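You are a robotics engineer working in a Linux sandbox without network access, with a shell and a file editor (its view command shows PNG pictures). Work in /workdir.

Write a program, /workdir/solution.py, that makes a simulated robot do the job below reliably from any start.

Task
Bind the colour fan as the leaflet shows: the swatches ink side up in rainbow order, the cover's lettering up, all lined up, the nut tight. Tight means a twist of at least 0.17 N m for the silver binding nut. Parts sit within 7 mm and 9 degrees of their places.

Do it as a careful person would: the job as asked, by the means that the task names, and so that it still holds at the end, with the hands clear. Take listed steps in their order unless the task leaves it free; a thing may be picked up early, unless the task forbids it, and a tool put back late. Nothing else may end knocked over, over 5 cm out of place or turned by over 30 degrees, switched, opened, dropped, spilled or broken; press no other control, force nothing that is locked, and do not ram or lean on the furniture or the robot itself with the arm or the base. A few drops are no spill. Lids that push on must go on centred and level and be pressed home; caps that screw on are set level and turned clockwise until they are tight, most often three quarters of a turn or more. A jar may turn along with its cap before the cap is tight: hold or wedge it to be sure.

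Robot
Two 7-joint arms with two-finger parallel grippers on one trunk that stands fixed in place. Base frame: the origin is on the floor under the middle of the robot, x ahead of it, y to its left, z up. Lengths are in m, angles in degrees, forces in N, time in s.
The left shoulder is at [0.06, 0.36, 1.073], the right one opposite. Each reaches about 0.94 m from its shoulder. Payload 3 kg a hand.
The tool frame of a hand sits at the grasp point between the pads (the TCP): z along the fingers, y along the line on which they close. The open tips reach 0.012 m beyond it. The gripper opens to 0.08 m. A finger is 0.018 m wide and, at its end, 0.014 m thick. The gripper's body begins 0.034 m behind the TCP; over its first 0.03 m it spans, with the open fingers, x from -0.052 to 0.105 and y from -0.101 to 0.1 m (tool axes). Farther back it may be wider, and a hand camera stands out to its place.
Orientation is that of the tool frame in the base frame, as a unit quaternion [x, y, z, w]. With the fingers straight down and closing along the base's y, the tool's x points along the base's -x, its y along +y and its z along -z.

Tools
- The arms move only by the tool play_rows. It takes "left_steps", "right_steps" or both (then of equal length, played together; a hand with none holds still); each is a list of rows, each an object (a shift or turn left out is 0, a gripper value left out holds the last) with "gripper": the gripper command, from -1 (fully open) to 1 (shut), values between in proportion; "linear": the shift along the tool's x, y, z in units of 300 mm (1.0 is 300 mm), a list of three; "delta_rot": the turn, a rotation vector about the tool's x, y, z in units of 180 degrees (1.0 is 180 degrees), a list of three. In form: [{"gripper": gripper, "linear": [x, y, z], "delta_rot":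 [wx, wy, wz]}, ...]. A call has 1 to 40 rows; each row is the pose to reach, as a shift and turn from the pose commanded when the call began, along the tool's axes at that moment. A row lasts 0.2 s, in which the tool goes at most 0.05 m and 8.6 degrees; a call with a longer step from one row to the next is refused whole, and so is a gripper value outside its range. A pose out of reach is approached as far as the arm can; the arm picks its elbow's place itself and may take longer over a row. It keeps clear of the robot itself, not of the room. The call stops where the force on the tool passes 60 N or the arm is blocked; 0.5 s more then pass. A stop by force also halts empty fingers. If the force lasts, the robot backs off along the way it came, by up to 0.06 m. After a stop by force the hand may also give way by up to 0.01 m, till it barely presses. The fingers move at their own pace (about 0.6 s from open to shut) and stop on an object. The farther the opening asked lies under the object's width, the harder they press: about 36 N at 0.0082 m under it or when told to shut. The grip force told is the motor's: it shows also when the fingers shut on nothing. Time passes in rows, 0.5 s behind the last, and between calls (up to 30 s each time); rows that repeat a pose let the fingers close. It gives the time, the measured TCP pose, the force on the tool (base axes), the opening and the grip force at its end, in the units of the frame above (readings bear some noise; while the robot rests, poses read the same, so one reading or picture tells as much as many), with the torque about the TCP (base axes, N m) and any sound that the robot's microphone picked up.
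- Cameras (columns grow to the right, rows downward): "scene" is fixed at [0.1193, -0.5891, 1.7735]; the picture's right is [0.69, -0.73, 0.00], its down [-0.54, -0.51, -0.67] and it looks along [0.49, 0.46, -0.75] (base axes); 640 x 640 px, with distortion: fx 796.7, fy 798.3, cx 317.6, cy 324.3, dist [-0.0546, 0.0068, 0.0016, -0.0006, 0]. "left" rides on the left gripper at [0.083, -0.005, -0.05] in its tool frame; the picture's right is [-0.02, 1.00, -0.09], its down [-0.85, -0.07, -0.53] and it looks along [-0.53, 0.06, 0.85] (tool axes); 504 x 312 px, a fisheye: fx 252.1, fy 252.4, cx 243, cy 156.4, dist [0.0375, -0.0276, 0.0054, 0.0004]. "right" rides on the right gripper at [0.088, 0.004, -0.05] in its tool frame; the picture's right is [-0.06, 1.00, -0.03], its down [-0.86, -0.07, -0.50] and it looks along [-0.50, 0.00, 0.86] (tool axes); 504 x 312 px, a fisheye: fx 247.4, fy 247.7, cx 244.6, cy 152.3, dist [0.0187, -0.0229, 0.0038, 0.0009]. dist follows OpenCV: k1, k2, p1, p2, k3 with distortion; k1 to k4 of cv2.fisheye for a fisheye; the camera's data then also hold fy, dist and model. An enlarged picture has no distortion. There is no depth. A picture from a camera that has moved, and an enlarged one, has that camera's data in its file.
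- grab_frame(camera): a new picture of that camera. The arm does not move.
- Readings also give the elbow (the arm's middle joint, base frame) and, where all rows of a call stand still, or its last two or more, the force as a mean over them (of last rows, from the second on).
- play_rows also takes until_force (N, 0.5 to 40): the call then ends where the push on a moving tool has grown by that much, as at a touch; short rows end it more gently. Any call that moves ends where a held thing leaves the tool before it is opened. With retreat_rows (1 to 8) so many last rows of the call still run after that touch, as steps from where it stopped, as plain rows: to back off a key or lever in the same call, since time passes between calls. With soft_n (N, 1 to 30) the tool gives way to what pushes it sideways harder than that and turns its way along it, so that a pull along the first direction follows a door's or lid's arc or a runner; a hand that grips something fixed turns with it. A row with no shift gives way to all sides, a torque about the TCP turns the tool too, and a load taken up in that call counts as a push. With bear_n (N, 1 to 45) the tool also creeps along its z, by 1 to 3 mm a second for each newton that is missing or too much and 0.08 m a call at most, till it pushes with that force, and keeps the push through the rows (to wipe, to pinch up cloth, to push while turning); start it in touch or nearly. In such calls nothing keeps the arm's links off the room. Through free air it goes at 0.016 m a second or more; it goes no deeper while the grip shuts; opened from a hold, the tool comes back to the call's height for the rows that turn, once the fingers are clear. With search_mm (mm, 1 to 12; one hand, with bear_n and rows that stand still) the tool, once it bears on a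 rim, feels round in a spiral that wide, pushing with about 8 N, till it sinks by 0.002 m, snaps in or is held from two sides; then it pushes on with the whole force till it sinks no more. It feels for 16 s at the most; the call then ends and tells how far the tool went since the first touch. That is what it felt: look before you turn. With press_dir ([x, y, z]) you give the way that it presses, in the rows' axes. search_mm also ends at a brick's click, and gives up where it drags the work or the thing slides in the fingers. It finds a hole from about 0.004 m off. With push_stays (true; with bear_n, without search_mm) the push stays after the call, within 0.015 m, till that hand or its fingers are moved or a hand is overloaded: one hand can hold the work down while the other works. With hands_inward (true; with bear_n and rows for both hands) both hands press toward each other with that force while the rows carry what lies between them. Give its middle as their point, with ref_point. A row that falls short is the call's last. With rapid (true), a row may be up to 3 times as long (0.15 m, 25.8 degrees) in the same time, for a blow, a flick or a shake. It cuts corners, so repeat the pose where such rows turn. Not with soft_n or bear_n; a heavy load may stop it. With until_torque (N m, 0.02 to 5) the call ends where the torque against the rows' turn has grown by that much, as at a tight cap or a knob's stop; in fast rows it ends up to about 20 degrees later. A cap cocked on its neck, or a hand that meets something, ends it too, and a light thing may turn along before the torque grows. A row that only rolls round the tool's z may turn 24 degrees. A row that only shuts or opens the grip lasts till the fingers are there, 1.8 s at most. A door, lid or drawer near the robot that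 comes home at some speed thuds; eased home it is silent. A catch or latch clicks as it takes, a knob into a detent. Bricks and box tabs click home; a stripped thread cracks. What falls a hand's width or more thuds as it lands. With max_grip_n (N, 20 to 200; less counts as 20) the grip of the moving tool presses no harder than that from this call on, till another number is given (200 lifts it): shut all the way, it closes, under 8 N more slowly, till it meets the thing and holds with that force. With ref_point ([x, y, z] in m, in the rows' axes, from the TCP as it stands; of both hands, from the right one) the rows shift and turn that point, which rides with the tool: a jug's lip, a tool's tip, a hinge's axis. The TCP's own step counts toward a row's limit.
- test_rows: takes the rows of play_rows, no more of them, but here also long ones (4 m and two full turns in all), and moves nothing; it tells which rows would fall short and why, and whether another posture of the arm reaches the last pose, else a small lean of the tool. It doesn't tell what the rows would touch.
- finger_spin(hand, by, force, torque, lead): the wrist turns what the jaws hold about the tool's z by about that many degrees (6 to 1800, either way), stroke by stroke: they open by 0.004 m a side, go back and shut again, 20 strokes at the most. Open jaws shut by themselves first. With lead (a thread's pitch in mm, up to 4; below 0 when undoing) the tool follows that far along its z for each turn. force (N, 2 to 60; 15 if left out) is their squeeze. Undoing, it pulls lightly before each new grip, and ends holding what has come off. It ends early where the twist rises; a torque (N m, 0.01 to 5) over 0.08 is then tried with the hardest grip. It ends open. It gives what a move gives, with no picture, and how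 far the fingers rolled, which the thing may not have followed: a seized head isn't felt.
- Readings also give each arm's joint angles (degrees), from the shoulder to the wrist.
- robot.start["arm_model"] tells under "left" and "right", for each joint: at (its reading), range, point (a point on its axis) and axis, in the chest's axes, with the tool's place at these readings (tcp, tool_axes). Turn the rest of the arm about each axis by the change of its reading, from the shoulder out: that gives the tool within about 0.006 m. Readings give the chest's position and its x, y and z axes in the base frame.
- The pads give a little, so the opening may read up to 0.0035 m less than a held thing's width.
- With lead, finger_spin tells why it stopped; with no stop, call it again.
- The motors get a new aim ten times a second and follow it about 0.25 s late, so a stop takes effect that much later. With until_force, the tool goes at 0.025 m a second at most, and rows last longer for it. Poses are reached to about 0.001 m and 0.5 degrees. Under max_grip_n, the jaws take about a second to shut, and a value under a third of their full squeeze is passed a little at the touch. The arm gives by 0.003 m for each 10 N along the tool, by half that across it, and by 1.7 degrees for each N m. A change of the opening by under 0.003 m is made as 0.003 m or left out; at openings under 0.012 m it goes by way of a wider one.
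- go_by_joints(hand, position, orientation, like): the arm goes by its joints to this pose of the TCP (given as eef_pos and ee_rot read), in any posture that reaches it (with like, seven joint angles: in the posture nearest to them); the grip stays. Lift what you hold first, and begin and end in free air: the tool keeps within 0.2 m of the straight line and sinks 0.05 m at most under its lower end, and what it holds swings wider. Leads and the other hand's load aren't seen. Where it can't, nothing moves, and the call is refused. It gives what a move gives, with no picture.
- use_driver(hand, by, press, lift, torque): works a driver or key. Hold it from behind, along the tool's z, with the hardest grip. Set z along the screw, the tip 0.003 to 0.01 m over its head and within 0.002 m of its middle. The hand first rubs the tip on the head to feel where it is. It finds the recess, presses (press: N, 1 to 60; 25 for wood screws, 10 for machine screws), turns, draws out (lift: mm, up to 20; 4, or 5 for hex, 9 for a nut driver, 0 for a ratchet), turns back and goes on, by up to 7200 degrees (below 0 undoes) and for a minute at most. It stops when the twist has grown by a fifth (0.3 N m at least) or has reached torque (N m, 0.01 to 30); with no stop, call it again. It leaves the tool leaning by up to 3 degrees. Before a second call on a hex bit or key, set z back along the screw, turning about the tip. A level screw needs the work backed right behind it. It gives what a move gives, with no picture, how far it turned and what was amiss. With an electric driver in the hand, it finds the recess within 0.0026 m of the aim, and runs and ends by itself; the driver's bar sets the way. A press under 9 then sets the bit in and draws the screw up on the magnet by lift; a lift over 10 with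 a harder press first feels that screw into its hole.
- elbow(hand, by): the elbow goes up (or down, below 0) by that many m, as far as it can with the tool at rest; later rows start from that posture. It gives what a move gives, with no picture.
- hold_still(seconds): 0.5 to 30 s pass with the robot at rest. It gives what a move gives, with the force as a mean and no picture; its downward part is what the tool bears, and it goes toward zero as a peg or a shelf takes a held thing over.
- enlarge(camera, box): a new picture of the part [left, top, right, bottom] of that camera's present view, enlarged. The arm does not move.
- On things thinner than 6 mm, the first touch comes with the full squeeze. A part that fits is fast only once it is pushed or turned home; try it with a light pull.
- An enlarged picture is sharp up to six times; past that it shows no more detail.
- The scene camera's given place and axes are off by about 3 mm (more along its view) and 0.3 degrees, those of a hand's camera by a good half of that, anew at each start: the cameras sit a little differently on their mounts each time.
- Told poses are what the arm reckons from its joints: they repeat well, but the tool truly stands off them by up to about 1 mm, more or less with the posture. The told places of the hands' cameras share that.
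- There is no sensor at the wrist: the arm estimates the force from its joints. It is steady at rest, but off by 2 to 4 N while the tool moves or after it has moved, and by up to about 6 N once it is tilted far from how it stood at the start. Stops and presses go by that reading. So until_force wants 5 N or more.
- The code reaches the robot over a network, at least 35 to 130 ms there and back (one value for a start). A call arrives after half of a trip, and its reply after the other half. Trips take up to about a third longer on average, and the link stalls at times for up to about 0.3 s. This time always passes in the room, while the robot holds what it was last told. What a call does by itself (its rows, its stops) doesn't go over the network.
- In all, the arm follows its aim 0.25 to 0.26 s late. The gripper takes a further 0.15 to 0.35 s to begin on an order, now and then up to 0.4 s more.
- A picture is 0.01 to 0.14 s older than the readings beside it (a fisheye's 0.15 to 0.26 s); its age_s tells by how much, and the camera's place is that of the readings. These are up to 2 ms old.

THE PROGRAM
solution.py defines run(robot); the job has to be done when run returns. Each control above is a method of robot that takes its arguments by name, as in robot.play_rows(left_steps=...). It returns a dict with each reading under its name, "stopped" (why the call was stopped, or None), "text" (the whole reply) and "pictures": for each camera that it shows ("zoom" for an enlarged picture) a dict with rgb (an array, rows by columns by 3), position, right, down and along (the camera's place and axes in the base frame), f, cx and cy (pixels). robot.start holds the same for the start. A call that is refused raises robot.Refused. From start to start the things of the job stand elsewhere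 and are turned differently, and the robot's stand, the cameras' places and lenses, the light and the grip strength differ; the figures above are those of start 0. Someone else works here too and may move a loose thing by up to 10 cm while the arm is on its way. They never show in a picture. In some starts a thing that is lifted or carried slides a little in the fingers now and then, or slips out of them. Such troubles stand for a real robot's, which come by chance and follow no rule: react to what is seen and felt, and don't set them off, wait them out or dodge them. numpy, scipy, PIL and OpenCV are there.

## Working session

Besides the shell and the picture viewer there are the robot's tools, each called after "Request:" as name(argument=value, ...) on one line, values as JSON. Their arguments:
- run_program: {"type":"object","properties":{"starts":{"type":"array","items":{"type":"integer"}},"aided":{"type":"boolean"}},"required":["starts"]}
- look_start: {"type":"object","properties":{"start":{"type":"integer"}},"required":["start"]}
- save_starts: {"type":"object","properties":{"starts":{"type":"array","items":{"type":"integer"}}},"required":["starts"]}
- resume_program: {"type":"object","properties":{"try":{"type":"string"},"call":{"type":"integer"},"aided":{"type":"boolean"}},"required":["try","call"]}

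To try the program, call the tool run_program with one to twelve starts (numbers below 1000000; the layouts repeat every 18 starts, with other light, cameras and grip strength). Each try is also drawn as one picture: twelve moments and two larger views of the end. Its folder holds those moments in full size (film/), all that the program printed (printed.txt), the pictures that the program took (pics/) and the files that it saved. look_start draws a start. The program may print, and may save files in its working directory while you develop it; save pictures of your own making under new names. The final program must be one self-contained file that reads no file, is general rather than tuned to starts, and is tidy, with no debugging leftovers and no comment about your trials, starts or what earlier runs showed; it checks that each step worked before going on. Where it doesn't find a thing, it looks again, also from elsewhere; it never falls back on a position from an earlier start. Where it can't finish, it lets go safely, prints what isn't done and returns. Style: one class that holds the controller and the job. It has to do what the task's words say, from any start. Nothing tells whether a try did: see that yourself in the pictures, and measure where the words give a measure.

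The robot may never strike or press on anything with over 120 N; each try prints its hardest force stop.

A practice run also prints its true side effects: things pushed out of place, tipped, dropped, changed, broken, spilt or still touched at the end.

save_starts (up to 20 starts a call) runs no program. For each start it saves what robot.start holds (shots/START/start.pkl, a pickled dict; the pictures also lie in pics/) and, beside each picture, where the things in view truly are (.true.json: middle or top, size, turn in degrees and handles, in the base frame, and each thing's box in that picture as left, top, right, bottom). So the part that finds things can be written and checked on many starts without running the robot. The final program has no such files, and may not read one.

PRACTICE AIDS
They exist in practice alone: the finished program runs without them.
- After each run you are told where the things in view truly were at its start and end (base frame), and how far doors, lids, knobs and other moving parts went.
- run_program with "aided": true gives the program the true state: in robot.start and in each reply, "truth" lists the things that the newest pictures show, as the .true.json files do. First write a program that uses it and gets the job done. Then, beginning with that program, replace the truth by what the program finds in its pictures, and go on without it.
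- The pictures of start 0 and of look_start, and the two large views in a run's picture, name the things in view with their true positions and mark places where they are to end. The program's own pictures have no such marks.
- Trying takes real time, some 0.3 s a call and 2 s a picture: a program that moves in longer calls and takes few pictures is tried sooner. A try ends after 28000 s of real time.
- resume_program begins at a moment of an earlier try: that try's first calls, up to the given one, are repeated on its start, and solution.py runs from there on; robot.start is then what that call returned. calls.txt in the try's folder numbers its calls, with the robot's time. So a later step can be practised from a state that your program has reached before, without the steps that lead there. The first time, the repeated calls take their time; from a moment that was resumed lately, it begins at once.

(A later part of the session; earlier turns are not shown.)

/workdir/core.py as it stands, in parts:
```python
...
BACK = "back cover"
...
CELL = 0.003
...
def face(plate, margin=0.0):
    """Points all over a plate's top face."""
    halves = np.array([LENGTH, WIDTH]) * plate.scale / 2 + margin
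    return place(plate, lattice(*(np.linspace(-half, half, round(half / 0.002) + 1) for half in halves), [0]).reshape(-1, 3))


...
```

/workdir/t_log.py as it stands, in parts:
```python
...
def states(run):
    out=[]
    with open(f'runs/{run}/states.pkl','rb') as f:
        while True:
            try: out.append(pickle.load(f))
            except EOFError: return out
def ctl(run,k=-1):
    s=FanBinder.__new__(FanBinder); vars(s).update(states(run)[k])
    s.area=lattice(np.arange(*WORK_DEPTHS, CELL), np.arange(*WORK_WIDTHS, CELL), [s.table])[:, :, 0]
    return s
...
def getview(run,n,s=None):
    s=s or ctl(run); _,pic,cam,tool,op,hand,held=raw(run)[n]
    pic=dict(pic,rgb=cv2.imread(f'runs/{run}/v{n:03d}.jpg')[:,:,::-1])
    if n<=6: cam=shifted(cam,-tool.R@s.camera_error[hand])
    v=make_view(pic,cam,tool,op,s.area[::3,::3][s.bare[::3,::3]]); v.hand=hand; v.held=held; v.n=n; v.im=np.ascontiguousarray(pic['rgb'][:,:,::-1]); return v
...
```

```bash
cd /workdir && sed -n 240,300p src/f_class.py && cat src/e_hand.py && cat src/d_find.py
```

```text
        clouds = [self.leaflet, self.area[self.racks] + RACK_TOP * self.scale * UP]
        for name in self.loose():
            if name in self.parts and name != without:
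                part = self.parts[name]
                disc = np.concatenate([NUT_RADIUS * ring(16), 0.005 * ring(6)])
                clouds.append(part.p + (disc + NUT_TOP * UP) * self.scale if name == NUT else face(part) + 0.0015 * UP)
                if name == self.stacked[-1]:
                    clouds.append(self.post() + (disc + 0.014 * UP if self.nut_on else 0.006 * ring(6)))
        return np.concatenate(clouds)

    def choose_grip(self, part, grips, gaps, extra=lambda hand, pose: 0):
        """The cheapest of some grips on a part that a hand reaches and has room for, with a gap beside each finger."""
        obstacles = self.obstacles(part.name)
        obstacles = obstacles[np.linalg.norm(obstacles - part.p, axis=1) < 0.22]
        best, lowest = None, np.inf
        for grip in sorted(grips, key=lambda grip: grip.cost):
            if grip.cost >= lowest:
                break
            pose = absolute(part, grip)
            effort, hand = min((strain(hand, pose) + extra(hand, pose) + np.linalg.norm(pose.p - SHOULDER[hand]), hand) for hand in HANDS)
            effort += 2 * sum(np.linalg.norm(pose.p - point) < 0.008 for point in self.failed_grips)
            for gap in gaps if effort < np.inf else ():
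                opening = grip.width + 2 * gap if grip.width else 0.0
                short = max(0.0, -free_advance(pose, opening, obstacles, self.table, min(gap, 0.004)))
                cost = grip.cost + effort + (0.0018 / gap) ** 2 + 2 * (short / grip.spare) ** 2
                if short < grip.spare and cost < lowest:
                    best, lowest = frame(**{**vars(grip), "hand": hand, "opening": opening, "cost": cost}), cost
        return best

    def room(self, without):
        """For each cell, how much room there is around it. The table's edge may be nearer than an obstacle."""
        free = np.ones(self.bare.shape, np.uint8)
        cells = np.round((self.obstacles(without) - self.area[0, 0])[:, :2] / CELL).astype(int)
        free[tuple(np.clip(cells, 0, np.array(free.shape) - 1).T)] = 0
        to_obstacle, to_edge = (cv2.distanceTransform(mask, cv2.DIST_L2, 5) * CELL for mask in (free, np.uint8(self.bare)))
        return np.minimum(to_obstacle, np.interp(to_edge, [0, 0.034, 0.08], [-0.03, 0.051, 0.056])).astype(np.float32)

    def cramp(self, room, pose):
        """A cost for the room that a part and the fingers beside it lack at a pose."""
        needs = np.array([(0, 0.05)] if pose.name == NUT else [(-0.045, 0.05), (-0.02, 0.055), (0.01, 0.05), (0.045, 0.04)])
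        cells = (place(pose, np.outer(needs[:, 0], [1, 0, 0])) - self.area[0, 0])[:, 1::-1] / CELL
        return 200 * float(np.max(needs[:, 1] - sample(room, cells), initial=0))

    def choose_spot(self, part, headings, cost):
        """The best free place on the table for a part, by a cost of its pose there."""
        room = self.room(part.name)
        height = 0.0 if part.name == NUT else self.stack_height() if part.name == self.stacked[-1] else THICKNESS[part.name] * self.scale
        poses = [frame(point + height * UP, axes, name=part.name, scale=self.scale)
                 for axes in (turn("z", yaw) for yaw in headings) for point in self.area[::3, ::3][room[::3, ::3] > 0.035]]
        best, lowest = None, np.inf
        for first, index in sorted((self.cramp(room, pose) + 2 * np.linalg.norm((pose.p - part.p)[:2]), index)
                                   for index, pose in enumerate(poses)):
            if first >= lowest:
                break
            total = first + cost(poses[index])
            if total < lowest:
                best, lowest = poses[index], total
        if best is None:
            raise Trouble(f"there is no free place for the {part.name}")
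        return best



def azimuth(hand, point):
    x, y, _ = point - SHOULDER[hand]
    return float(np.degrees(np.arctan2(y, x)))


def lean_and_roll(hand, pose):
    """A tool's lean as a rotation vector, its turn about the vertical, and that turn from the middle of the wrist's range."""
    lean = unit(np.cross(-UP, pose.R[:, 2])) * np.arctan2(np.hypot(*pose.R[:2, 2]), -pose.R[2, 2])
    middle = azimuth(hand, pose.p) - 45 * SIDE[hand]
    twist = wrap(heading(Rotation.from_rotvec(-lean).as_matrix() @ pose.R @ DOWN) - middle)
    return lean, middle + twist, twist


def strain(hand, pose):
    """0 for a pose that the arm reaches with ease, up to 1 at its limits, and infinite beyond them."""
    along_x, along_y, along_z = (pose.p - SHOULDER[hand]) @ pose.R
    wrist = np.hypot(np.hypot(along_x, along_y) - 0.088, along_z - 0.207)
    worst = max(0.0, (wrist - 0.675) / 0.033, (abs(lean_and_roll(hand, pose)[2]) - 154) / 18)
    return worst if worst <= 1 else np.inf


def hand_boxes(opening):
    """The hand's parts in the tool frame: their ranges of x and of y, and how far they reach along z."""
    boxes = [(-0.026, 0.026, -0.103, 0.103, -0.031), (-0.054, 0.107, -0.021, 0.021, -0.041)]
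    for half_width, inner, outer, reach in ((0.009, 0, 0.0145, TIP), (0.011, 0, 0.021, -0.006), (0.012, 0.01, 0.027, -0.015)):
        near, far = opening / 2 + inner, opening / 2 + outer
        boxes += [(-half_width, half_width, near, far, reach), (-half_width, half_width, -far, -near, reach)]
    return np.array(boxes)


def free_advance(pose, opening, obstacles, table, margin):
    """How far the hand could go on along its z until it meets an obstacle or the table; below 0 if it is past that."""
    x0, x1, y0, y1, reach = hand_boxes(opening).T
    x, y, z = ((obstacles - pose.p) @ pose.R).T[..., None]
    under = (x > x0 - margin) & (x < x1 + margin) & (y > y0 - margin) & (y < y1 + margin)
    lowest = min(place(pose, np.stack([xs, ys, reach], 1))[:, 2].min() for xs in (x0, x1) for ys in (y0, y1))
    return float(np.min((z - reach)[under], initial=(table - lowest) / pose.R[2, 2]))


def mouth(part):
    """The middle of the lower rim of a part's hole."""
    return part.p if part.name == NUT else place(part, np.array([HOLE_X, 0, -THICKNESS[part.name]]) * part.scale)


def can_thread(held, leeway=0.0):
    """Whether a part lies square enough in the hand, and a plate with its hole in view."""
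    in_view = held.R[0, 0] > 0.9 and 0.032 - leeway < mouth(held)[0] < 0.07 + leeway
    return tilt(held) < 7 and (in_view or held.name == NUT)


def plate_grips(plate):
    """Ways to take a plate by its long edges, as tool poses in its frame, each with a cost."""
    half = LENGTH * plate.scale / 2
    for along in np.linspace(0.004 - half, half - 0.004, 39):
        for yaw in (0, 180):
            for pitch in (0, -12, 12, -24, 24):
                axes = turn("z", yaw) @ FLIP @ turn("y", pitch)
                grip = frame([along, 0, -GRIP_DEPTH] - TIP * axes[:, 2], axes, width=WIDTH * plate.scale, spare=GRIP_DEPTH - 0.0012)
                direct = can_thread(relative(absolute(plate, grip), plate))
                grip.cost = (15 * abs(along + 0.008) + abs(pitch) / 15 + 300 * max(0, abs(along) + 0.012 - half)
                             + (0 if direct else 3))
                yield grip


def round_grips(centre, width):
    """Ways to take an upright round thing, as tool poses in the frame that its centre is given in."""
    for yaw in range(0, 360, 15):
        for pitch in (0, -12, 12, -24, 24, -36, 36):
            axes = turn("z", yaw) @ FLIP @ turn("y", pitch)
            yield frame(centre - 0.003 * axes[:, 2], axes, width=width, spare=0.002, cost=abs(pitch) / 6)


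def plate_pushes(plate):
    """Ways to push a plate with shut fingers: off what it leans on sideways, else along itself."""
    sideways = abs(plate.R[2, 1]) > 0.07
    if sideways:
        side = np.sign(plate.R[2, 1])
        edges = [([along, side * WIDTH / 2, 0], -side * plate.R[:, 1]) for along in np.arange(-0.045, 0.046, 0.0075)]
    else:
        edges = [([side * LENGTH / 2, 0, 0], -side * plate.R[:, 0]) for side in (-1, 1)]
    for edge, inward in edges:
        way = unit(inward * [1, 1, 0])
        start = place(plate, np.array(edge) * plate.scale) - 0.015 * way + (TIP - GRIP_DEPTH) * UP
        for yaw in (0, 180):
            for pitch in (0, -15, 15):
                axes = turn("z", np.degrees(np.arctan2(way[1], way[0])) + yaw) @ FLIP @ turn("y", pitch)
                yield frame(start, axes, width=0.0, spare=GRIP_DEPTH - 0.0012, way=way * (0.035 if sideways else 0.024),
                            cost=abs(pitch) / 15 + (40 * abs(edge[0]) if sideways else 0))


def overhead(views, kind, points):
    """The share of a colour class at points, as a mean over the views that show them."""
    pixels = [project(view, points) for view in views]
    total = sum(sample(view.share[kind] * view.clear, at) for view, at in zip(views, pixels))
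    return total / np.maximum(sum(sample(view.clear, at) for view, at in zip(views, pixels)), 0.5)


def swatch_level(views, area):
    """The height at which the views agree best about where the swatches' colours are."""
    colours = [view.tint[..., :2] * (view.clear * sum(view.share[name] for name in ORDER[:-1]))[..., None] for view in views]

    def agreement(z):
        points = area[::2, ::2] * [1, 1, 0] + z * UP
        maps = np.array([seen(view, image, points) for view, image in zip(views, colours)])
        return np.sum(maps.sum(0) ** 2) / np.sum(maps ** 2)
    return max(np.arange(*WORK_HEIGHTS, 0.004), key=agreement)


def face(plate, margin=0.0):
    """Points all over a plate's top face."""
    halves = np.array([LENGTH, WIDTH]) * plate.scale / 2 + margin
    return place(plate, lattice(*(np.linspace(-half, half, round(half / 0.002) + 1) for half in halves), [0]).reshape(-1, 3))


def beyond(plate, points):
    """How far points lie outside of a plate's outline."""
    return (np.abs((points - plate.p) @ plate.R)[..., :2] - np.array([LENGTH, WIDTH]) * plate.scale / 2).max(-1)


def showing(views, points, part=0.4):
    return [view for view in views if seen(view, view.clear, points).mean() > part]


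def at_level(view, part, height):
    """A part, moved along the line of sight to a known height."""
    return shifted(part, (part.p - view.p) * (height - part.p[2]) / (part.p[2] - view.p[2]))


def best_pattern(image, area, radius, yaws, pattern):
    """Where and how turned a map is highest on the first mask of a pattern and lowest on its second."""
    cells = lattice(*2 * [np.arange(-round(radius / CELL), round(radius / CELL) + 1) * CELL], [0])[:, :, 0]
    masks = (pattern(*np.moveaxis(cells @ turn("z", yaw), -1, 0)[:2]) for yaw in yaws)
    scores = np.array([cv2.filter2D(image, -1, on / on.sum() - off / off.sum(), borderType=cv2.BORDER_CONSTANT)
                       for on, off in masks])
    best = np.unravel_index(scores.argmax(), scores.shape)
    return frame(area[best[1:]], turn("z", yaws[best[0]]), score=float(scores[best]))


def find_leaflet(views, area):
    """A frame on the leaflet's lower edge, with x pointing behind it."""
    def edge(x, y):
        return (np.abs(x - 0.009) < 0.009) & (np.abs(y) < 0.2), (np.abs(x + 0.007) < 0.007) & (np.abs(y) < 0.2)
    leaflet = best_pattern(overhead(views, "pale", area), area, 0.205, np.arange(-45, 46, 1.5), edge)
    return leaflet if leaflet.score > 0.15 else None


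def find_plate(views, name, area, allowed, scale):
    """The plate of that name, if the views show it in the allowed cells of an area."""
    def rectangle(x, y):
        outside = np.maximum(np.abs(x) - LENGTH * scale / 2, np.abs(y) - WIDTH * scale / 2)
        return outside < 0, np.abs(outside - 0.006) < 0.004

    share = overhead(views, PAINT[name], area) * allowed
    for _ in range(4):
        spot = best_pattern(share, area, 0.08, np.arange(0, 180, 7.5), rectangle)
        plate = frame(spot.p, spot.R, name=name, scale=scale)
        near = showing(views, face(plate))
        if spot.score < 0.2 or not near:
            break
        share[beyond(plate, area) < 0.004] = 0
        plate = fit_plate(near, plate, (0.012, 0.012, 0.008, 0.005, 0.003, 0.0015, 0.001))
        if plate.support > 0.4 and plate.R[2, 2] > 0.7 and overhead(near, PAINT[name], face(plate)).mean() > 0.4:
            plate = tell_ends(near, plate)
            if plate.name == name:
                return plate
    return None


def tell_ends(views, plate):
    """Turns a plate's frame toward its hole or post, and tells the two covers apart."""
    def hole(end):
        def rim(_, centre):
            return centre + HOLE_RADIUS * end.scale * ring(32) @ end.R.T, np.cross(UP, ring(32)) @ end.R.T
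        return fit_shape(views, place(end, [HOLE_X * end.scale, 0, 0]), rim, (0.0016, 0.0008, 0)).support

    def lettering(end):
        strip = place(end, lattice(np.arange(-50, -15), np.arange(-4, 5), [0]) * 0.001 * end.scale)
        return np.mean([np.log((seen(view, view.rgb, strip)[..., 2].mean() + 8)
                               / (np.median(seen(view, view.rgb, face(end))[:, 2]) + 8)) for view in views])

    def brass(end):
        thread = [HOLE_X, 0, POST_TOP - THICKNESS[BACK]] + lattice([-2, 2], [-2, 2], np.arange(-11, 1)) * 0.001
        return sum(overhead(views, kind, place(end, thread * end.scale)).mean() for kind in ("yellow", "orange", "wood"))

    views = showing(views, face(plate), 0.9) or views
    ends = [frame(plate.p, plate.R @ turn("z", yaw), name=plate.name, scale=plate.scale, support=plate.support)
            for yaw in (0, 180)]
    if PAINT[plate.name] != "brown":
        return max(ends, key=hole)
    lettered = max(map(lettering, ends)) > 0.25
    cover = max(ends, key=lettering if lettered else brass)
    cover.name = ORDER[-1] if lettered else BACK
    return cover


def fit_nut(views, nut, reach):
    """Shifts an upright nut sideways until its rim encloses the pale dome."""
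    spots = nut.p + lattice(*2 * [np.arange(-reach, reach, 0.0004)], [0]).reshape(-1, 3) @ nut.R.T
    rims = [overhead(views, "pale", spots[:, None] + (size * NUT_RADIUS * ring(32) + NUT_RIM * UP) @ nut.R.T * nut.scale)
            for size in (0.75, 0.88, 1.02, 1.15)]
    scores = np.mean(rims[0] + rims[1] - rims[2] - rims[3], axis=1) / 2
    return frame(spots[scores.argmax()], nut.R, name=NUT, scale=nut.scale, support=float(scores.max()))


def find_nut(views, area, allowed, scale):
    """The nut, as a frame at the middle of its base, if it stands in the allowed cells of an area of the table."""
    radii = np.linalg.norm(lattice(*2 * [np.arange(-9, 10) * CELL], [0])[:, :, 0], axis=-1)
    pale = cv2.filter2D(overhead(views, "pale", area + NUT_RIM * scale * UP), -1, (radii < 0.01) / np.sum(radii < 0.01))
    score = (pale - cv2.dilate(pale, np.uint8(np.abs(radii - 0.026) < 0.002))) * allowed
    nuts = {}
    while score.max() > 0.15:
        spot = area[np.unravel_index(score.argmax(), score.shape)]
        nut = fit_nut(views, frame(spot, np.eye(3), scale=scale), 0.005)
        if nut.support > 0.12:
            nuts[nut.support * score.max() ** 0.5] = nut
        score[np.linalg.norm(area - spot, axis=-1) < 0.02] = 0
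    return nuts[max(nuts)] if nuts else None


def fit_held_plate(view, plate):
    """The pose of a plate in the fingers, or None. It is then masked out of the view."""
    for reaches in ((0.008, 0.004, 0.002), (0.025, 0.015, 0.01, 0.006, 0.004, 0.002)):
        plate = fit_plate([view], fit_plate([view], plate, reaches), (0.001, 0.0005), with_hole=True)
        if plate.support > 0.55:
            hide(view, np.concatenate([face(plate, 0.002) - depth * plate.R[:, 2] for depth in (0, 0.004)]))
            return plate
    return None


def fit_held_nut(view, nut):
    """The pose of the nut in the fingers, or None. It keeps its depth in them unless it has clearly slid."""
    outline = round_outline(NUT_SHAPE * nut.scale, nut.R)
    kept, slid = (fit_shape([unmasked(view)], nut.p, outline, reach) for reach in ((0.003, 0.003, 0), [0.0072] * 3))
    best = slid if slid.support > kept.support + 0.07 else kept
    axes = nut.R @ turn("z", heading(nut.R.T @ view.tool.R))
    hide(view, outline(view, best.p)[0])
    return frame(best.p, axes, name=NUT, scale=nut.scale, support=best.support) if best.support > 0.25 else None
```

```bash
cd /workdir && cat src/b_vision.py src/c_round.py && cat t_log.py && cat xcommon.py && cat t_plan.py && cat build.py
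```

```text
def turn(axis, degrees):
    return Rotation.from_euler(axis, degrees, degrees=True).as_matrix()


def heading(axes):
    """Direction of a frame's x axis, seen from above."""
    return float(np.degrees(np.arctan2(axes[1, 0], axes[0, 0])))


def wrap(degrees):
    return (degrees + 180.0) % 360.0 - 180.0


def angle_between(axes_a, axes_b):
    return float(np.degrees(Rotation.from_matrix(axes_a.T @ axes_b).magnitude()))


def unit(vectors):
    return vectors / np.maximum(np.linalg.norm(vectors, axis=-1, keepdims=True), 1e-12)


def frame(p, R, **more):
    """A pose: its origin p and its axes R, as columns."""
    return SimpleNamespace(p=np.array(p, float), R=np.array(R, float), **more)


def place(pose, points):
    """Points given in a frame, in the base frame."""
    return np.asarray(points, float) @ pose.R.T + pose.p


def relative(origin, pose):
    """A pose of the base frame, in another frame."""
    return frame(**{**vars(pose), "p": (pose.p - origin.p) @ origin.R, "R": origin.R.T @ pose.R})


def absolute(origin, pose):
    """A pose given in a frame, in the base frame."""
    return frame(**{**vars(pose), "p": place(origin, pose.p), "R": origin.R @ pose.R})


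def shifted(pose, shift):
    return absolute(frame(shift, np.eye(3)), pose)


def tilt(pose):
    """The angle between a frame's z axis and the vertical."""
    return float(np.degrees(np.arcsin(min(1.0, np.hypot(*pose.R[:2, 2])))))


def levelled(pose):
    return frame(**{**vars(pose), "R": turn("z", heading(pose.R))})


def lattice(xs, ys, zs):
    return np.stack(np.meshgrid(xs, ys, zs, indexing="ij"), -1).astype(float)


def ring(count):
    angles = np.arange(count) * 2 * np.pi / count
    return np.stack([np.cos(angles), np.sin(angles), np.zeros(count)], 1)


def project(view, points):
    """Pixels (column, row) at which a view shows points of the base frame."""
    x, y, z = np.moveaxis((points - view.p) @ view.R, -1, 0)
    if view.fisheye is None:
        gain = 1 / np.maximum(z, 1e-4)
    else:
        radius = np.maximum(np.hypot(x, y), 1e-9)
        theta = np.arctan2(radius, z)
        gain = theta * np.polyval([*view.fisheye[::-1], 1.0], theta ** 2) / radius
    return np.stack([x * gain, y * gain], -1) * view.focal + view.centre


def sample(image, pixels):
    """Bilinear values of an image at pixels; zero outside of it."""
    grid = np.clip(pixels, -1e4, 1e4).astype(np.float32).reshape(-1, pixels.shape[-2], 2)
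    values = cv2.remap(image, grid, None, cv2.INTER_LINEAR)
    return values.reshape(pixels.shape[:-1] + image.shape[2:])


def seen(view, image, points):
    return sample(image, project(view, points))


def hide(view, points):
    """Marks the part of a view that a body with these corners covers."""
    pixels = np.clip(project(view, points.reshape(-1, 3)), -2000, 2000)
    cv2.fillConvexPoly(view.clear, cv2.convexHull(pixels.astype(np.int32)), 0)


def unmasked(view):
    return frame(**{**vars(view), "clear": np.ones_like(view.clear)})


def make_view(picture, camera, tool, opening, table_points):
    """A hand camera's picture with its lens, its colour classes and the part that the hand leaves clear."""
    view = frame(camera.p, camera.R, tool=tool, opening=opening)
    view.focal = np.array([picture["f"], picture.get("fy", picture["f"])])
    view.centre = np.array([picture["cx"], picture["cy"]])
    view.fisheye = picture["dist"] if picture.get("model") == "fisheye" else None
    view.rgb = cv2.GaussianBlur(np.asarray(picture["rgb"], np.float32), (0, 0), 0.8)

    view.clear = np.zeros(view.rgb.shape[:2], np.float32)
    view.clear[3:-3, 3:-3] = 1
    hide(view, place(tool, lattice([-0.03, 0.021], np.linspace(-0.1, 0.1, 9), [-0.045, -0.034])))
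    for side in (-1, 1):
        hide(view, place(tool, lattice([-0.011, 0.011], side * (opening / 2 + np.array([-0.002, 0.016])), [-0.008, 0.014])))
        hide(view, place(tool, lattice([-0.013, 0.013], side * (opening / 2 + np.array([0.005, 0.027])), [-0.036, -0.005])))

    logs = np.log(view.rgb + 8)
    tint = np.dstack([logs[..., 0] - logs[..., 1], logs[..., 2] - logs[..., 1], logs.mean(-1)])
    table = seen(view, tint, table_points)[seen(view, view.clear, table_points) > 0.99]
    if len(table) < 30:
        table = tint[::6, ::6][view.clear[::6, ::6] > 0]
    table = table[::len(table) // 600 + 1]
    alike = np.linalg.norm(table[:, None, :2] - table[None, :, :2], axis=-1) < 0.04
    view.tint = tint - np.median(table[alike[alike.sum(1).argmax()]], axis=0)

    odds = {}
    for name, (a, b, along, across, light, light_spread) in COLOURS.items():
        ux, uy = (float(value) for value in unit(np.array([a, b])))
        da, db = view.tint[..., 0] - a, view.tint[..., 1] - b
        distance = (((da * ux + db * uy) / along) ** 2 + ((db * ux - da * uy) / across) ** 2
                    + ((view.tint[..., 2] - light) / light_spread) ** 2)
        odds[name] = (1 + distance / 8) ** -5.5 / (along * across * light_spread)
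    total = sum(odds.values())
    view.share = {name: value / total for name, value in odds.items()}
    paleness = 4 * (view.tint[..., 0] + view.tint[..., 1]) + 1.5 * np.maximum(view.tint[..., 2], 0)
    view.share["pale"] = (view.share["grey"] + view.share["table"]) * (view.tint[..., 2] > -0.7) * np.clip(paleness, 0, 1)
    return view


def plate_outline(with_hole):
    """Points around a plate's top face and their outward normals, at a scale of 1."""
    points, normals = [], []
    a, b = LENGTH / 2 - CORNER, WIDTH / 2 - CORNER
    for sign in (-1, 1):
        for x in np.linspace(-a, a, 44):
            points.append([x, sign * WIDTH / 2, 0])
            normals.append([0, sign, 0])
        for y in np.linspace(-b, b, 16):
            points.append([sign * LENGTH / 2, y, 0])
            normals.append([sign, 0, 0])
    for normal in ring(16):
        if abs(normal[0] * normal[1]) > 0.1:
            points.append(np.sign(normal) * [a, b, 0] + CORNER * normal)
            normals.append(normal)
    if with_hole:
        points.extend([HOLE_X, 0, 0] + HOLE_RADIUS * ring(24))
        normals.extend(-ring(24))
    return np.array(points, float), np.array(normals, float)


def find_edges(view, paint, points, normals, reach):
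    """Where a colour ends near points of an outline: pixels, directions across the edge, and weights."""
    pixels = project(view, points)
    along = project(view, points + 1e-4 * normals[1]) - pixels
    across = unit(np.stack([along[:, 1], -along[:, 0]], 1))
    across *= np.sign(np.sum(across * (project(view, points + 1e-4 * normals[0]) - pixels), 1))[:, None]
    span = np.maximum(2.5, reach * view.focal[0] / np.linalg.norm(points - view.p, axis=1))
    steps = np.arange(-np.ceil(span.max()) - 4, np.ceil(span.max()) + 4.1, 0.5)
    lines = pixels[:, None] + steps[:, None] * across[:, None]
    kernel = np.r_[np.ones(6), 0, -np.ones(6)][None] / 6
    drop = cv2.filter2D(sample(view.share[paint], lines), -1, kernel, borderType=cv2.BORDER_REPLICATE)
    drop *= cv2.erode(sample(view.clear, lines), np.ones((1, 9), np.uint8)) > 0.99
    best = np.argmax(drop * np.clip(1.5 - (steps / span[:, None]) ** 2, 0, 1.4), axis=1)
    rows = np.arange(len(points))
    slope = np.linalg.norm(np.gradient(sample(view.rgb, lines), axis=1), axis=-1)
    offset = steps[best]
    for _ in range(3):
        pull = slope ** 3 * np.exp(-0.5 * ((steps - offset[:, None]) / 1.2) ** 2) + 1e-9
        offset = pull @ steps / pull.sum(1)
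    return pixels + offset[:, None] * across, across, np.clip((drop[rows, best] - 0.3) / 0.4, 0, 1)


def fit_plate(views, plate, reaches=(0.008, 0.005, 0.003, 0.0015, 0.001), free_scale=False, with_hole=False):
    """Moves a plate until its outline lies on the edges in the views; its support tells how well it does."""
    outline, outward = plate_outline(with_hole)

    def moved(change):
        axes = plate.R @ Rotation.from_rotvec(change[3:6]).as_matrix()
        return frame(plate.p + change[:3], axes, name=plate.name, scale=plate.scale + change[6])

    def misses(change):
        pose = moved(change)
        return np.concatenate([np.sum((project(view, place(pose, local * pose.scale)) - pixels) * across, 1)
                               for view, local, pixels, across, _ in found]) + change[7]

    leeway = np.array([0.005, 0.005, 0.003, 0.1, 0.1, 0.1, 0.02 if free_scale else 1e-7, 0.3 if free_scale else 1e-4])
    for reach in reaches:
        found, visible = [], 0.0
        normals = outward @ plate.R.T, np.cross(UP, outward) @ plate.R.T
        for view in views:
            facing = np.sum((view.p - place(plate, outline * plate.scale)) * normals[0], 1) > 0
            local = outline - np.outer(facing, UP) * THICKNESS[plate.name]
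            points = place(plate, local * plate.scale)
            found.append((view, local, *find_edges(view, PAINT[plate.name], points, normals, reach)))
            visible += seen(view, view.clear, points).sum()
        trust = np.concatenate([item[-1] for item in found])
        slack = np.concatenate([np.full(len(outline), max(0.7, 0.3 * reach * view.focal[0] / np.linalg.norm(plate.p - view.p)))
                                for view in views])
        change = np.zeros(8)
        start = misses(change)
        slopes = np.stack([(misses(step) - start) / 1e-5 for step in 1e-5 * np.eye(8)], 1)
        for widen in (3, 2, 1, 1, 1):
            weights = trust / (1 + ((start + slopes @ change) / (widen * slack)) ** 2) / slack ** 2
            change = -np.linalg.solve((slopes.T * weights) @ slopes + np.diag(leeway ** -2.0), slopes.T @ (weights * start))
        hits = np.sum(trust * (np.abs(misses(change)) < 1.5))
        plate = moved(change)
    plate.support = float(hits / max(visible, 0.3 * len(outline)))
    return plate




def round_outline(profile, axes=np.eye(3), above=-1.0):
    """The outline of a turned shape, given as (radius, height) pairs, without what lies under `above`."""
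    def outline(view, base):
        points = base + np.concatenate([radius * ring(40) + height * UP for radius, height in profile]) @ axes.T
        hull = cv2.convexHull(project(view, points).astype(np.float32), returnPoints=False)[:, 0]
        corners = points[np.r_[hull, hull[0]]]
        way = np.r_[0, np.cumsum(np.linalg.norm(np.diff(project(view, corners), axis=0), axis=1))]
        points = np.stack([np.interp(np.arange(64) * way[-1] / 64, way, corners[:, k]) for k in range(3)], 1)
        keep = (points - base) @ axes[:, 2] > above
        return points[keep], unit(np.roll(points, -1, 0) - np.roll(points, 1, 0))[keep]
    return outline


def pad_outline(view, tcp):
    """Points on the edges of the hand's own black pads, and the directions of those edges."""
    edges = PAD_EDGES + [0, view.opening / 2, 0]
    edges = np.concatenate([edges, edges[:, ::-1] * [1, -1, 1]])
    points = np.linspace(edges[:, 0], edges[:, 1], 10).reshape(-1, 3)
    return tcp + points @ view.tool.R.T, np.tile(unit(edges[:, 1] - edges[:, 0]), (10, 1)) @ view.tool.R.T


def edge_match(view, points, directions, shifts, blur, dark):
    """For each shift of an outline, how well edges of the picture run along it (0 to 1)."""
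    smooth = cv2.GaussianBlur(np.log(view.rgb + 20), (0, 0), blur)
    pixels = project(view, points + shifts[:, None])
    gx, gy = (sample(cv2.Sobel(smooth, cv2.CV_32F, *order) * view.clear[..., None], pixels) * (blur + 1) / 8
              for order in ((1, 0), (0, 1)))
    tx, ty = unit(project(view, points + 1e-4 * directions) - project(view, points)).T[..., None]
    across = np.maximum(gy * tx - gx * ty, 0 if dark else -np.inf)
    edge = np.maximum(np.linalg.norm(across, axis=-1) - 1.5 * np.linalg.norm(gx * tx + gy * ty, axis=-1), 0)
    return (edge / (edge + 0.15)).mean(1)


def fit_shape(views, guess, outline, reach, dark=False):
    """Finds the place, within reach (x, y, z) of a guess, at which a shape's outline fits the views best."""
    best, reach = np.array(guess, float), np.array(reach, float)
    for step in (0.0008, 0.0003, 0.0001):
        shifts = lattice(*(np.arange(-round(r / step), round(r / step) + 1) * step for r in reach)).reshape(-1, 3)
        scores = np.zeros(len(shifts))
        for view in views:
            blur = max(0.5, 0.4 * step * view.focal[0] / np.linalg.norm(best - view.p))
            scores += edge_match(view, *outline(view, best), shifts, float(blur), dark) / len(views)
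        best = best + shifts[scores.argmax()]
        reach = np.minimum(reach, 1.5 * step)
    return frame(best, np.eye(3), support=float(scores.max()))
import pickle,cv2,numpy as np
from core import *
import core
def states(run):
    out=[]
    with open(f'runs/{run}/states.pkl','rb') as f:
        while True:
            try: out.append(pickle.load(f))
            except EOFError: return out
def ctl(run,k=-1):
    s=FanBinder.__new__(FanBinder); vars(s).update(states(run)[k])
    s.area=lattice(np.arange(*WORK_DEPTHS, CELL), np.arange(*WORK_WIDTHS, CELL), [s.table])[:, :, 0]
    return s
def raw(run):
    out={}
    with open(f'runs/{run}/views.pkl','rb') as f:
        while True:
            try: t=pickle.load(f); out[t[0]]=t
            except EOFError: return out
def getview(run,n,s=None):
    s=s or ctl(run); _,pic,cam,tool,op,hand,held=raw(run)[n]
    pic=dict(pic,rgb=cv2.imread(f'runs/{run}/v{n:03d}.jpg')[:,:,::-1])
    if n<=6: cam=shifted(cam,-tool.R@s.camera_error[hand])
    v=make_view(pic,cam,tool,op,s.area[::3,::3][s.bare[::3,::3]]); v.hand=hand; v.held=held; v.n=n; v.im=np.ascontiguousarray(pic['rgb'][:,:,::-1]); return v
def dots(v,pts,col=(0,0,255),im=None,k=1):
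    for p in project(v,np.asarray(pts).reshape(-1,3)): cv2.circle(v.im if im is None else im,tuple(int(x) for x in np.round(((p+.5)*k-.5)*8)),8,col,-1,cv2.LINE_AA,3)
def truth(s,*names,cam='scene'):
    s.T={}; s.call('grab_frame',camera=cam)
    log('TRUE',' | '.join(f"{n} {s.T[n]['centre']} y{s.T[n]['yaw']} t{s.T[n]['tilt']} {s.T[n].get('foot_top_z') if n==NUT else ''}" for n in names or (BACK,'yellow','front cover',NUT) if n in s.T), {k:v for k,v in s.T.get(NUT,{}).items() if k not in('name','centre','size','yaw','tilt','foot_top_z')})
def spin(s,hand,deg,press=0.0,step=23.0,end=0.0,**o):
    n=int(np.ceil(abs(deg)/step))
    poses=[(press,0)]*(2 if press else 0)+[(press,deg*k/n) for k in range(1,n+1)]+[(press,deg),(end,deg)]*(1 if press else 0)
    r=s.call('play_rows',**{hand+'_steps':[{'linear':[0,0,z/0.3],'delta_rot':[0,0,a/180]} for z,a in poses]},**o); s.aim[hand]=s.tool(hand); return r
def rel(s,cam='left'):
    s.T={}; s.call('grab_frame',camera=cam); log('REL',(s.T[NUT]['yaw']-s.T[BACK]['yaw'])%360,s.T[BACK]['yaw'],s.T['front cover']['yaw'],s.T[NUT]['foot_top_z'],[l for l in s.reading['text'].split('\n') if not l.startswith(('left','right','chest','clock','stopped'))],s.reading['left_moment'],s.reading['right_moment'])
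import pickle,sys,time
from core import *
from mont import mont
class Off(FanBinder):
    def __init__(s,n):
        s.D=pickle.load(open(f'data/{n}.pkl','rb'))
        st={f'{h}_{k}':v for h in HANDS for k,v in (('eef_pos',[0.4,0.5*SIDE[h],1]),('ee_rot',[0,1,0,0]))}
        super().__init__(SimpleNamespace(start=st))
    def rise(s,*a): pass
    def calibrate(s,*a): pass
    def sweep(s,hand,*a):
        return [make_view(c,frame(c['position'],np.stack([c[k] for k in ('right','down','along')],1)),frame(*p),0.08,s.area[::3,::3][s.bare[::3,::3]]) for h,p,c in s.D['survey'] if h==hand]
if __name__=='__main__':
  ims=[]
  for n in range(108,126):
    s=Off(n); s.survey(); top=levelled(s.top); t=time.process_time()
    spot=s.choose_spot(top,(96,103,110,117,-96,-103,-110,-117),lambda p:3*s.work_strain(p)**2); room=s.room(BACK)
    print(n%18,np.round(top.p[:2],2),round(heading(top.R)),'->',np.round(spot.p[:2],3),round(heading(spot.R)),'strain %.2f cramp %.3f t %.1f'%(s.work_strain(spot),s.cramp(room,spot),time.process_time()-t),[k for k in (BACK,*ORDER,NUT) if k not in s.parts])
import sys
s=''.join(open(f'src/{n}.py').read() for n in('a_head','b_vision','c_round','d_find','e_hand','f_class')).replace('#NUT\n',open('src/g_nut.py').read())
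open('core.py','w').write(s)
for f in sys.argv[1:]: s+=open(f).read()
compile(s,'solution.py','exec'); open('solution.py','w').write(s)
```

```bash
cd /workdir && grep -E "SURVEY|^TRUE|find ->|choose_spot|TROUBLE|SAVED|PLACE" runs/026_start1/log.txt | cut -c1-190 | head -40; grep SAVED runs/026_start15/log.txt | tail -7
```

```text
SURVEY 0.7327065833671322 0.9896264743876875 {'left': '[2.1 -0.0 -1.0]', 'right': '[-0.4 1.4 0.7]'} []
TRUE 0.732 0.9916666666666667
SAVED 16 back cover
PLACE_STACK
 find -> <back cover[598.0 -113.7 739.8] h116.3 t1.3 sup=0.817> v7 true [0.598, -0.114, 0.754] 116.0 0
 choose_spot -> <back cover[577.0 -126.0 740.6] h110.0 t0.0> v7 
 find -> <back cover[577.8 -128.5 740.6] h112.3 t5.9 sup=0.84> v9 true [0.578, -0.126, 0.754] 111.0 0
 choose_spot -> <back cover[577.0 -153.0 740.6] h110.0 t0.0> v9 
 find -> <back cover[576.3 -156.0 742.6] h113.3 t12.4 sup=0.78> v11 true [0.577, -0.152, 0.754] 110.0 0
 choose_spot -> <back cover[568.0 -171.0 740.6] h110.0 t0.0> v11 
SAVED 52 back cover
  find -> <purple[715.5 -124.6 746.6] h158.0 t1.7 sup=1> v12 true [0.715, -0.125, 0.746] 159.0 0
SAVED 90 purple
  find -> <blue[595.7 393.4 746.5] h-160.7 t0.3 sup=1> v23 true [0.596, 0.393, 0.746] -161.0 0
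SAVED 120 blue
  find -> <teal[663.9 198.1 732.5] h-161.1 t2.1 sup=0.985> v31 true [0.663, 0.2, 0.733] -161.0 0
TROUBLE push the fingers cannot get at the teal # 122 v 31
  find -> <teal[663.7 198.3 732.9] h-161.0 t1.9 sup=0.985> v32 true [0.663, 0.2, 0.733] -161.0 0
TROUBLE push the fingers cannot get at the teal # 124 v 32
  find -> <teal[663.7 198.3 732.8] h-161.0 t1.9 sup=0.992> v33 true [0.663, 0.2, 0.733] -161.0 0
TROUBLE push the fingers cannot get at the teal # 126 v 33
  find -> <teal[663.8 198.4 732.8] h-161.0 t2.0 sup=1> v34 true [0.663, 0.2, 0.733] -161.0 0
TROUBLE push the fingers cannot get at the teal # 128 v 34
  find -> <teal[663.8 198.4 732.8] h-161.0 t2.0 sup=1> v35 true [0.663, 0.2, 0.733] -161.0 0
TROUBLE push the fingers cannot get at the teal # 130 v 35
  find -> <teal[663.6 198.3 732.9] h-161.0 t1.9 sup=0.985> v36 true [0.663, 0.2, 0.733] -161.0 0
TROUBLE push the fingers cannot get at the teal # 132 v 36
  find -> <teal[663.7 198.3 732.9] h-161.0 t1.9 sup=0.992> v37 true [0.663, 0.2, 0.733] -161.0 0
TROUBLE push the fingers cannot get at the teal # 134 v 37
  find -> <teal[663.7 198.3 732.9] h-161.0 t1.9 sup=0.992> v38 true [0.663, 0.2, 0.733] -161.0 0
TROUBLE push the fingers cannot get at the teal # 136 v 38
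SAVED 136 blue
SAVED 136 blue
SAVED 137 blue
SAVED 137 blue
SAVED 299 orange
SAVED 342 red
SAVED 407 front cover
SAVED 423 front cover
SAVED 423 front cover
SAVED 424 front cover
SAVED 424 front cover
```

```bash
cd /workdir && cat > t1.py <<'E'
from t_log import *
run='026_start1'
S=states(run)
ims=[]
for k in (0,1):
    s=ctl(run,k)
    im=np.zeros(s.bare.shape+(3,),np.uint8); im[s.bare]=(90,90,90); im[s.racks]=(0,200,255)
    c=np.round((face(s.parts[BACK])-s.area[0,0])[:,:2]/CELL).astype(int); im[c[:,0],c[:,1],0]=255
    im=im[:110,130:260][::-1,::-1]; ims.append(cv2.resize(im,None,fx=4,fy=4,interpolation=0))
s=ctl(run,0)
vs=[getview(run,n,s).im for n in (7,9,11)]
a=np.hstack(ims); b=np.hstack(vs); b=cv2.resize(b,(a.shape[1],b.shape[0]*a.shape[1]//b.shape[1]))
cv2.imwrite('view/m.png',np.vstack([a,b]))
E
python3 t1.py
```

```text
(no output)
```

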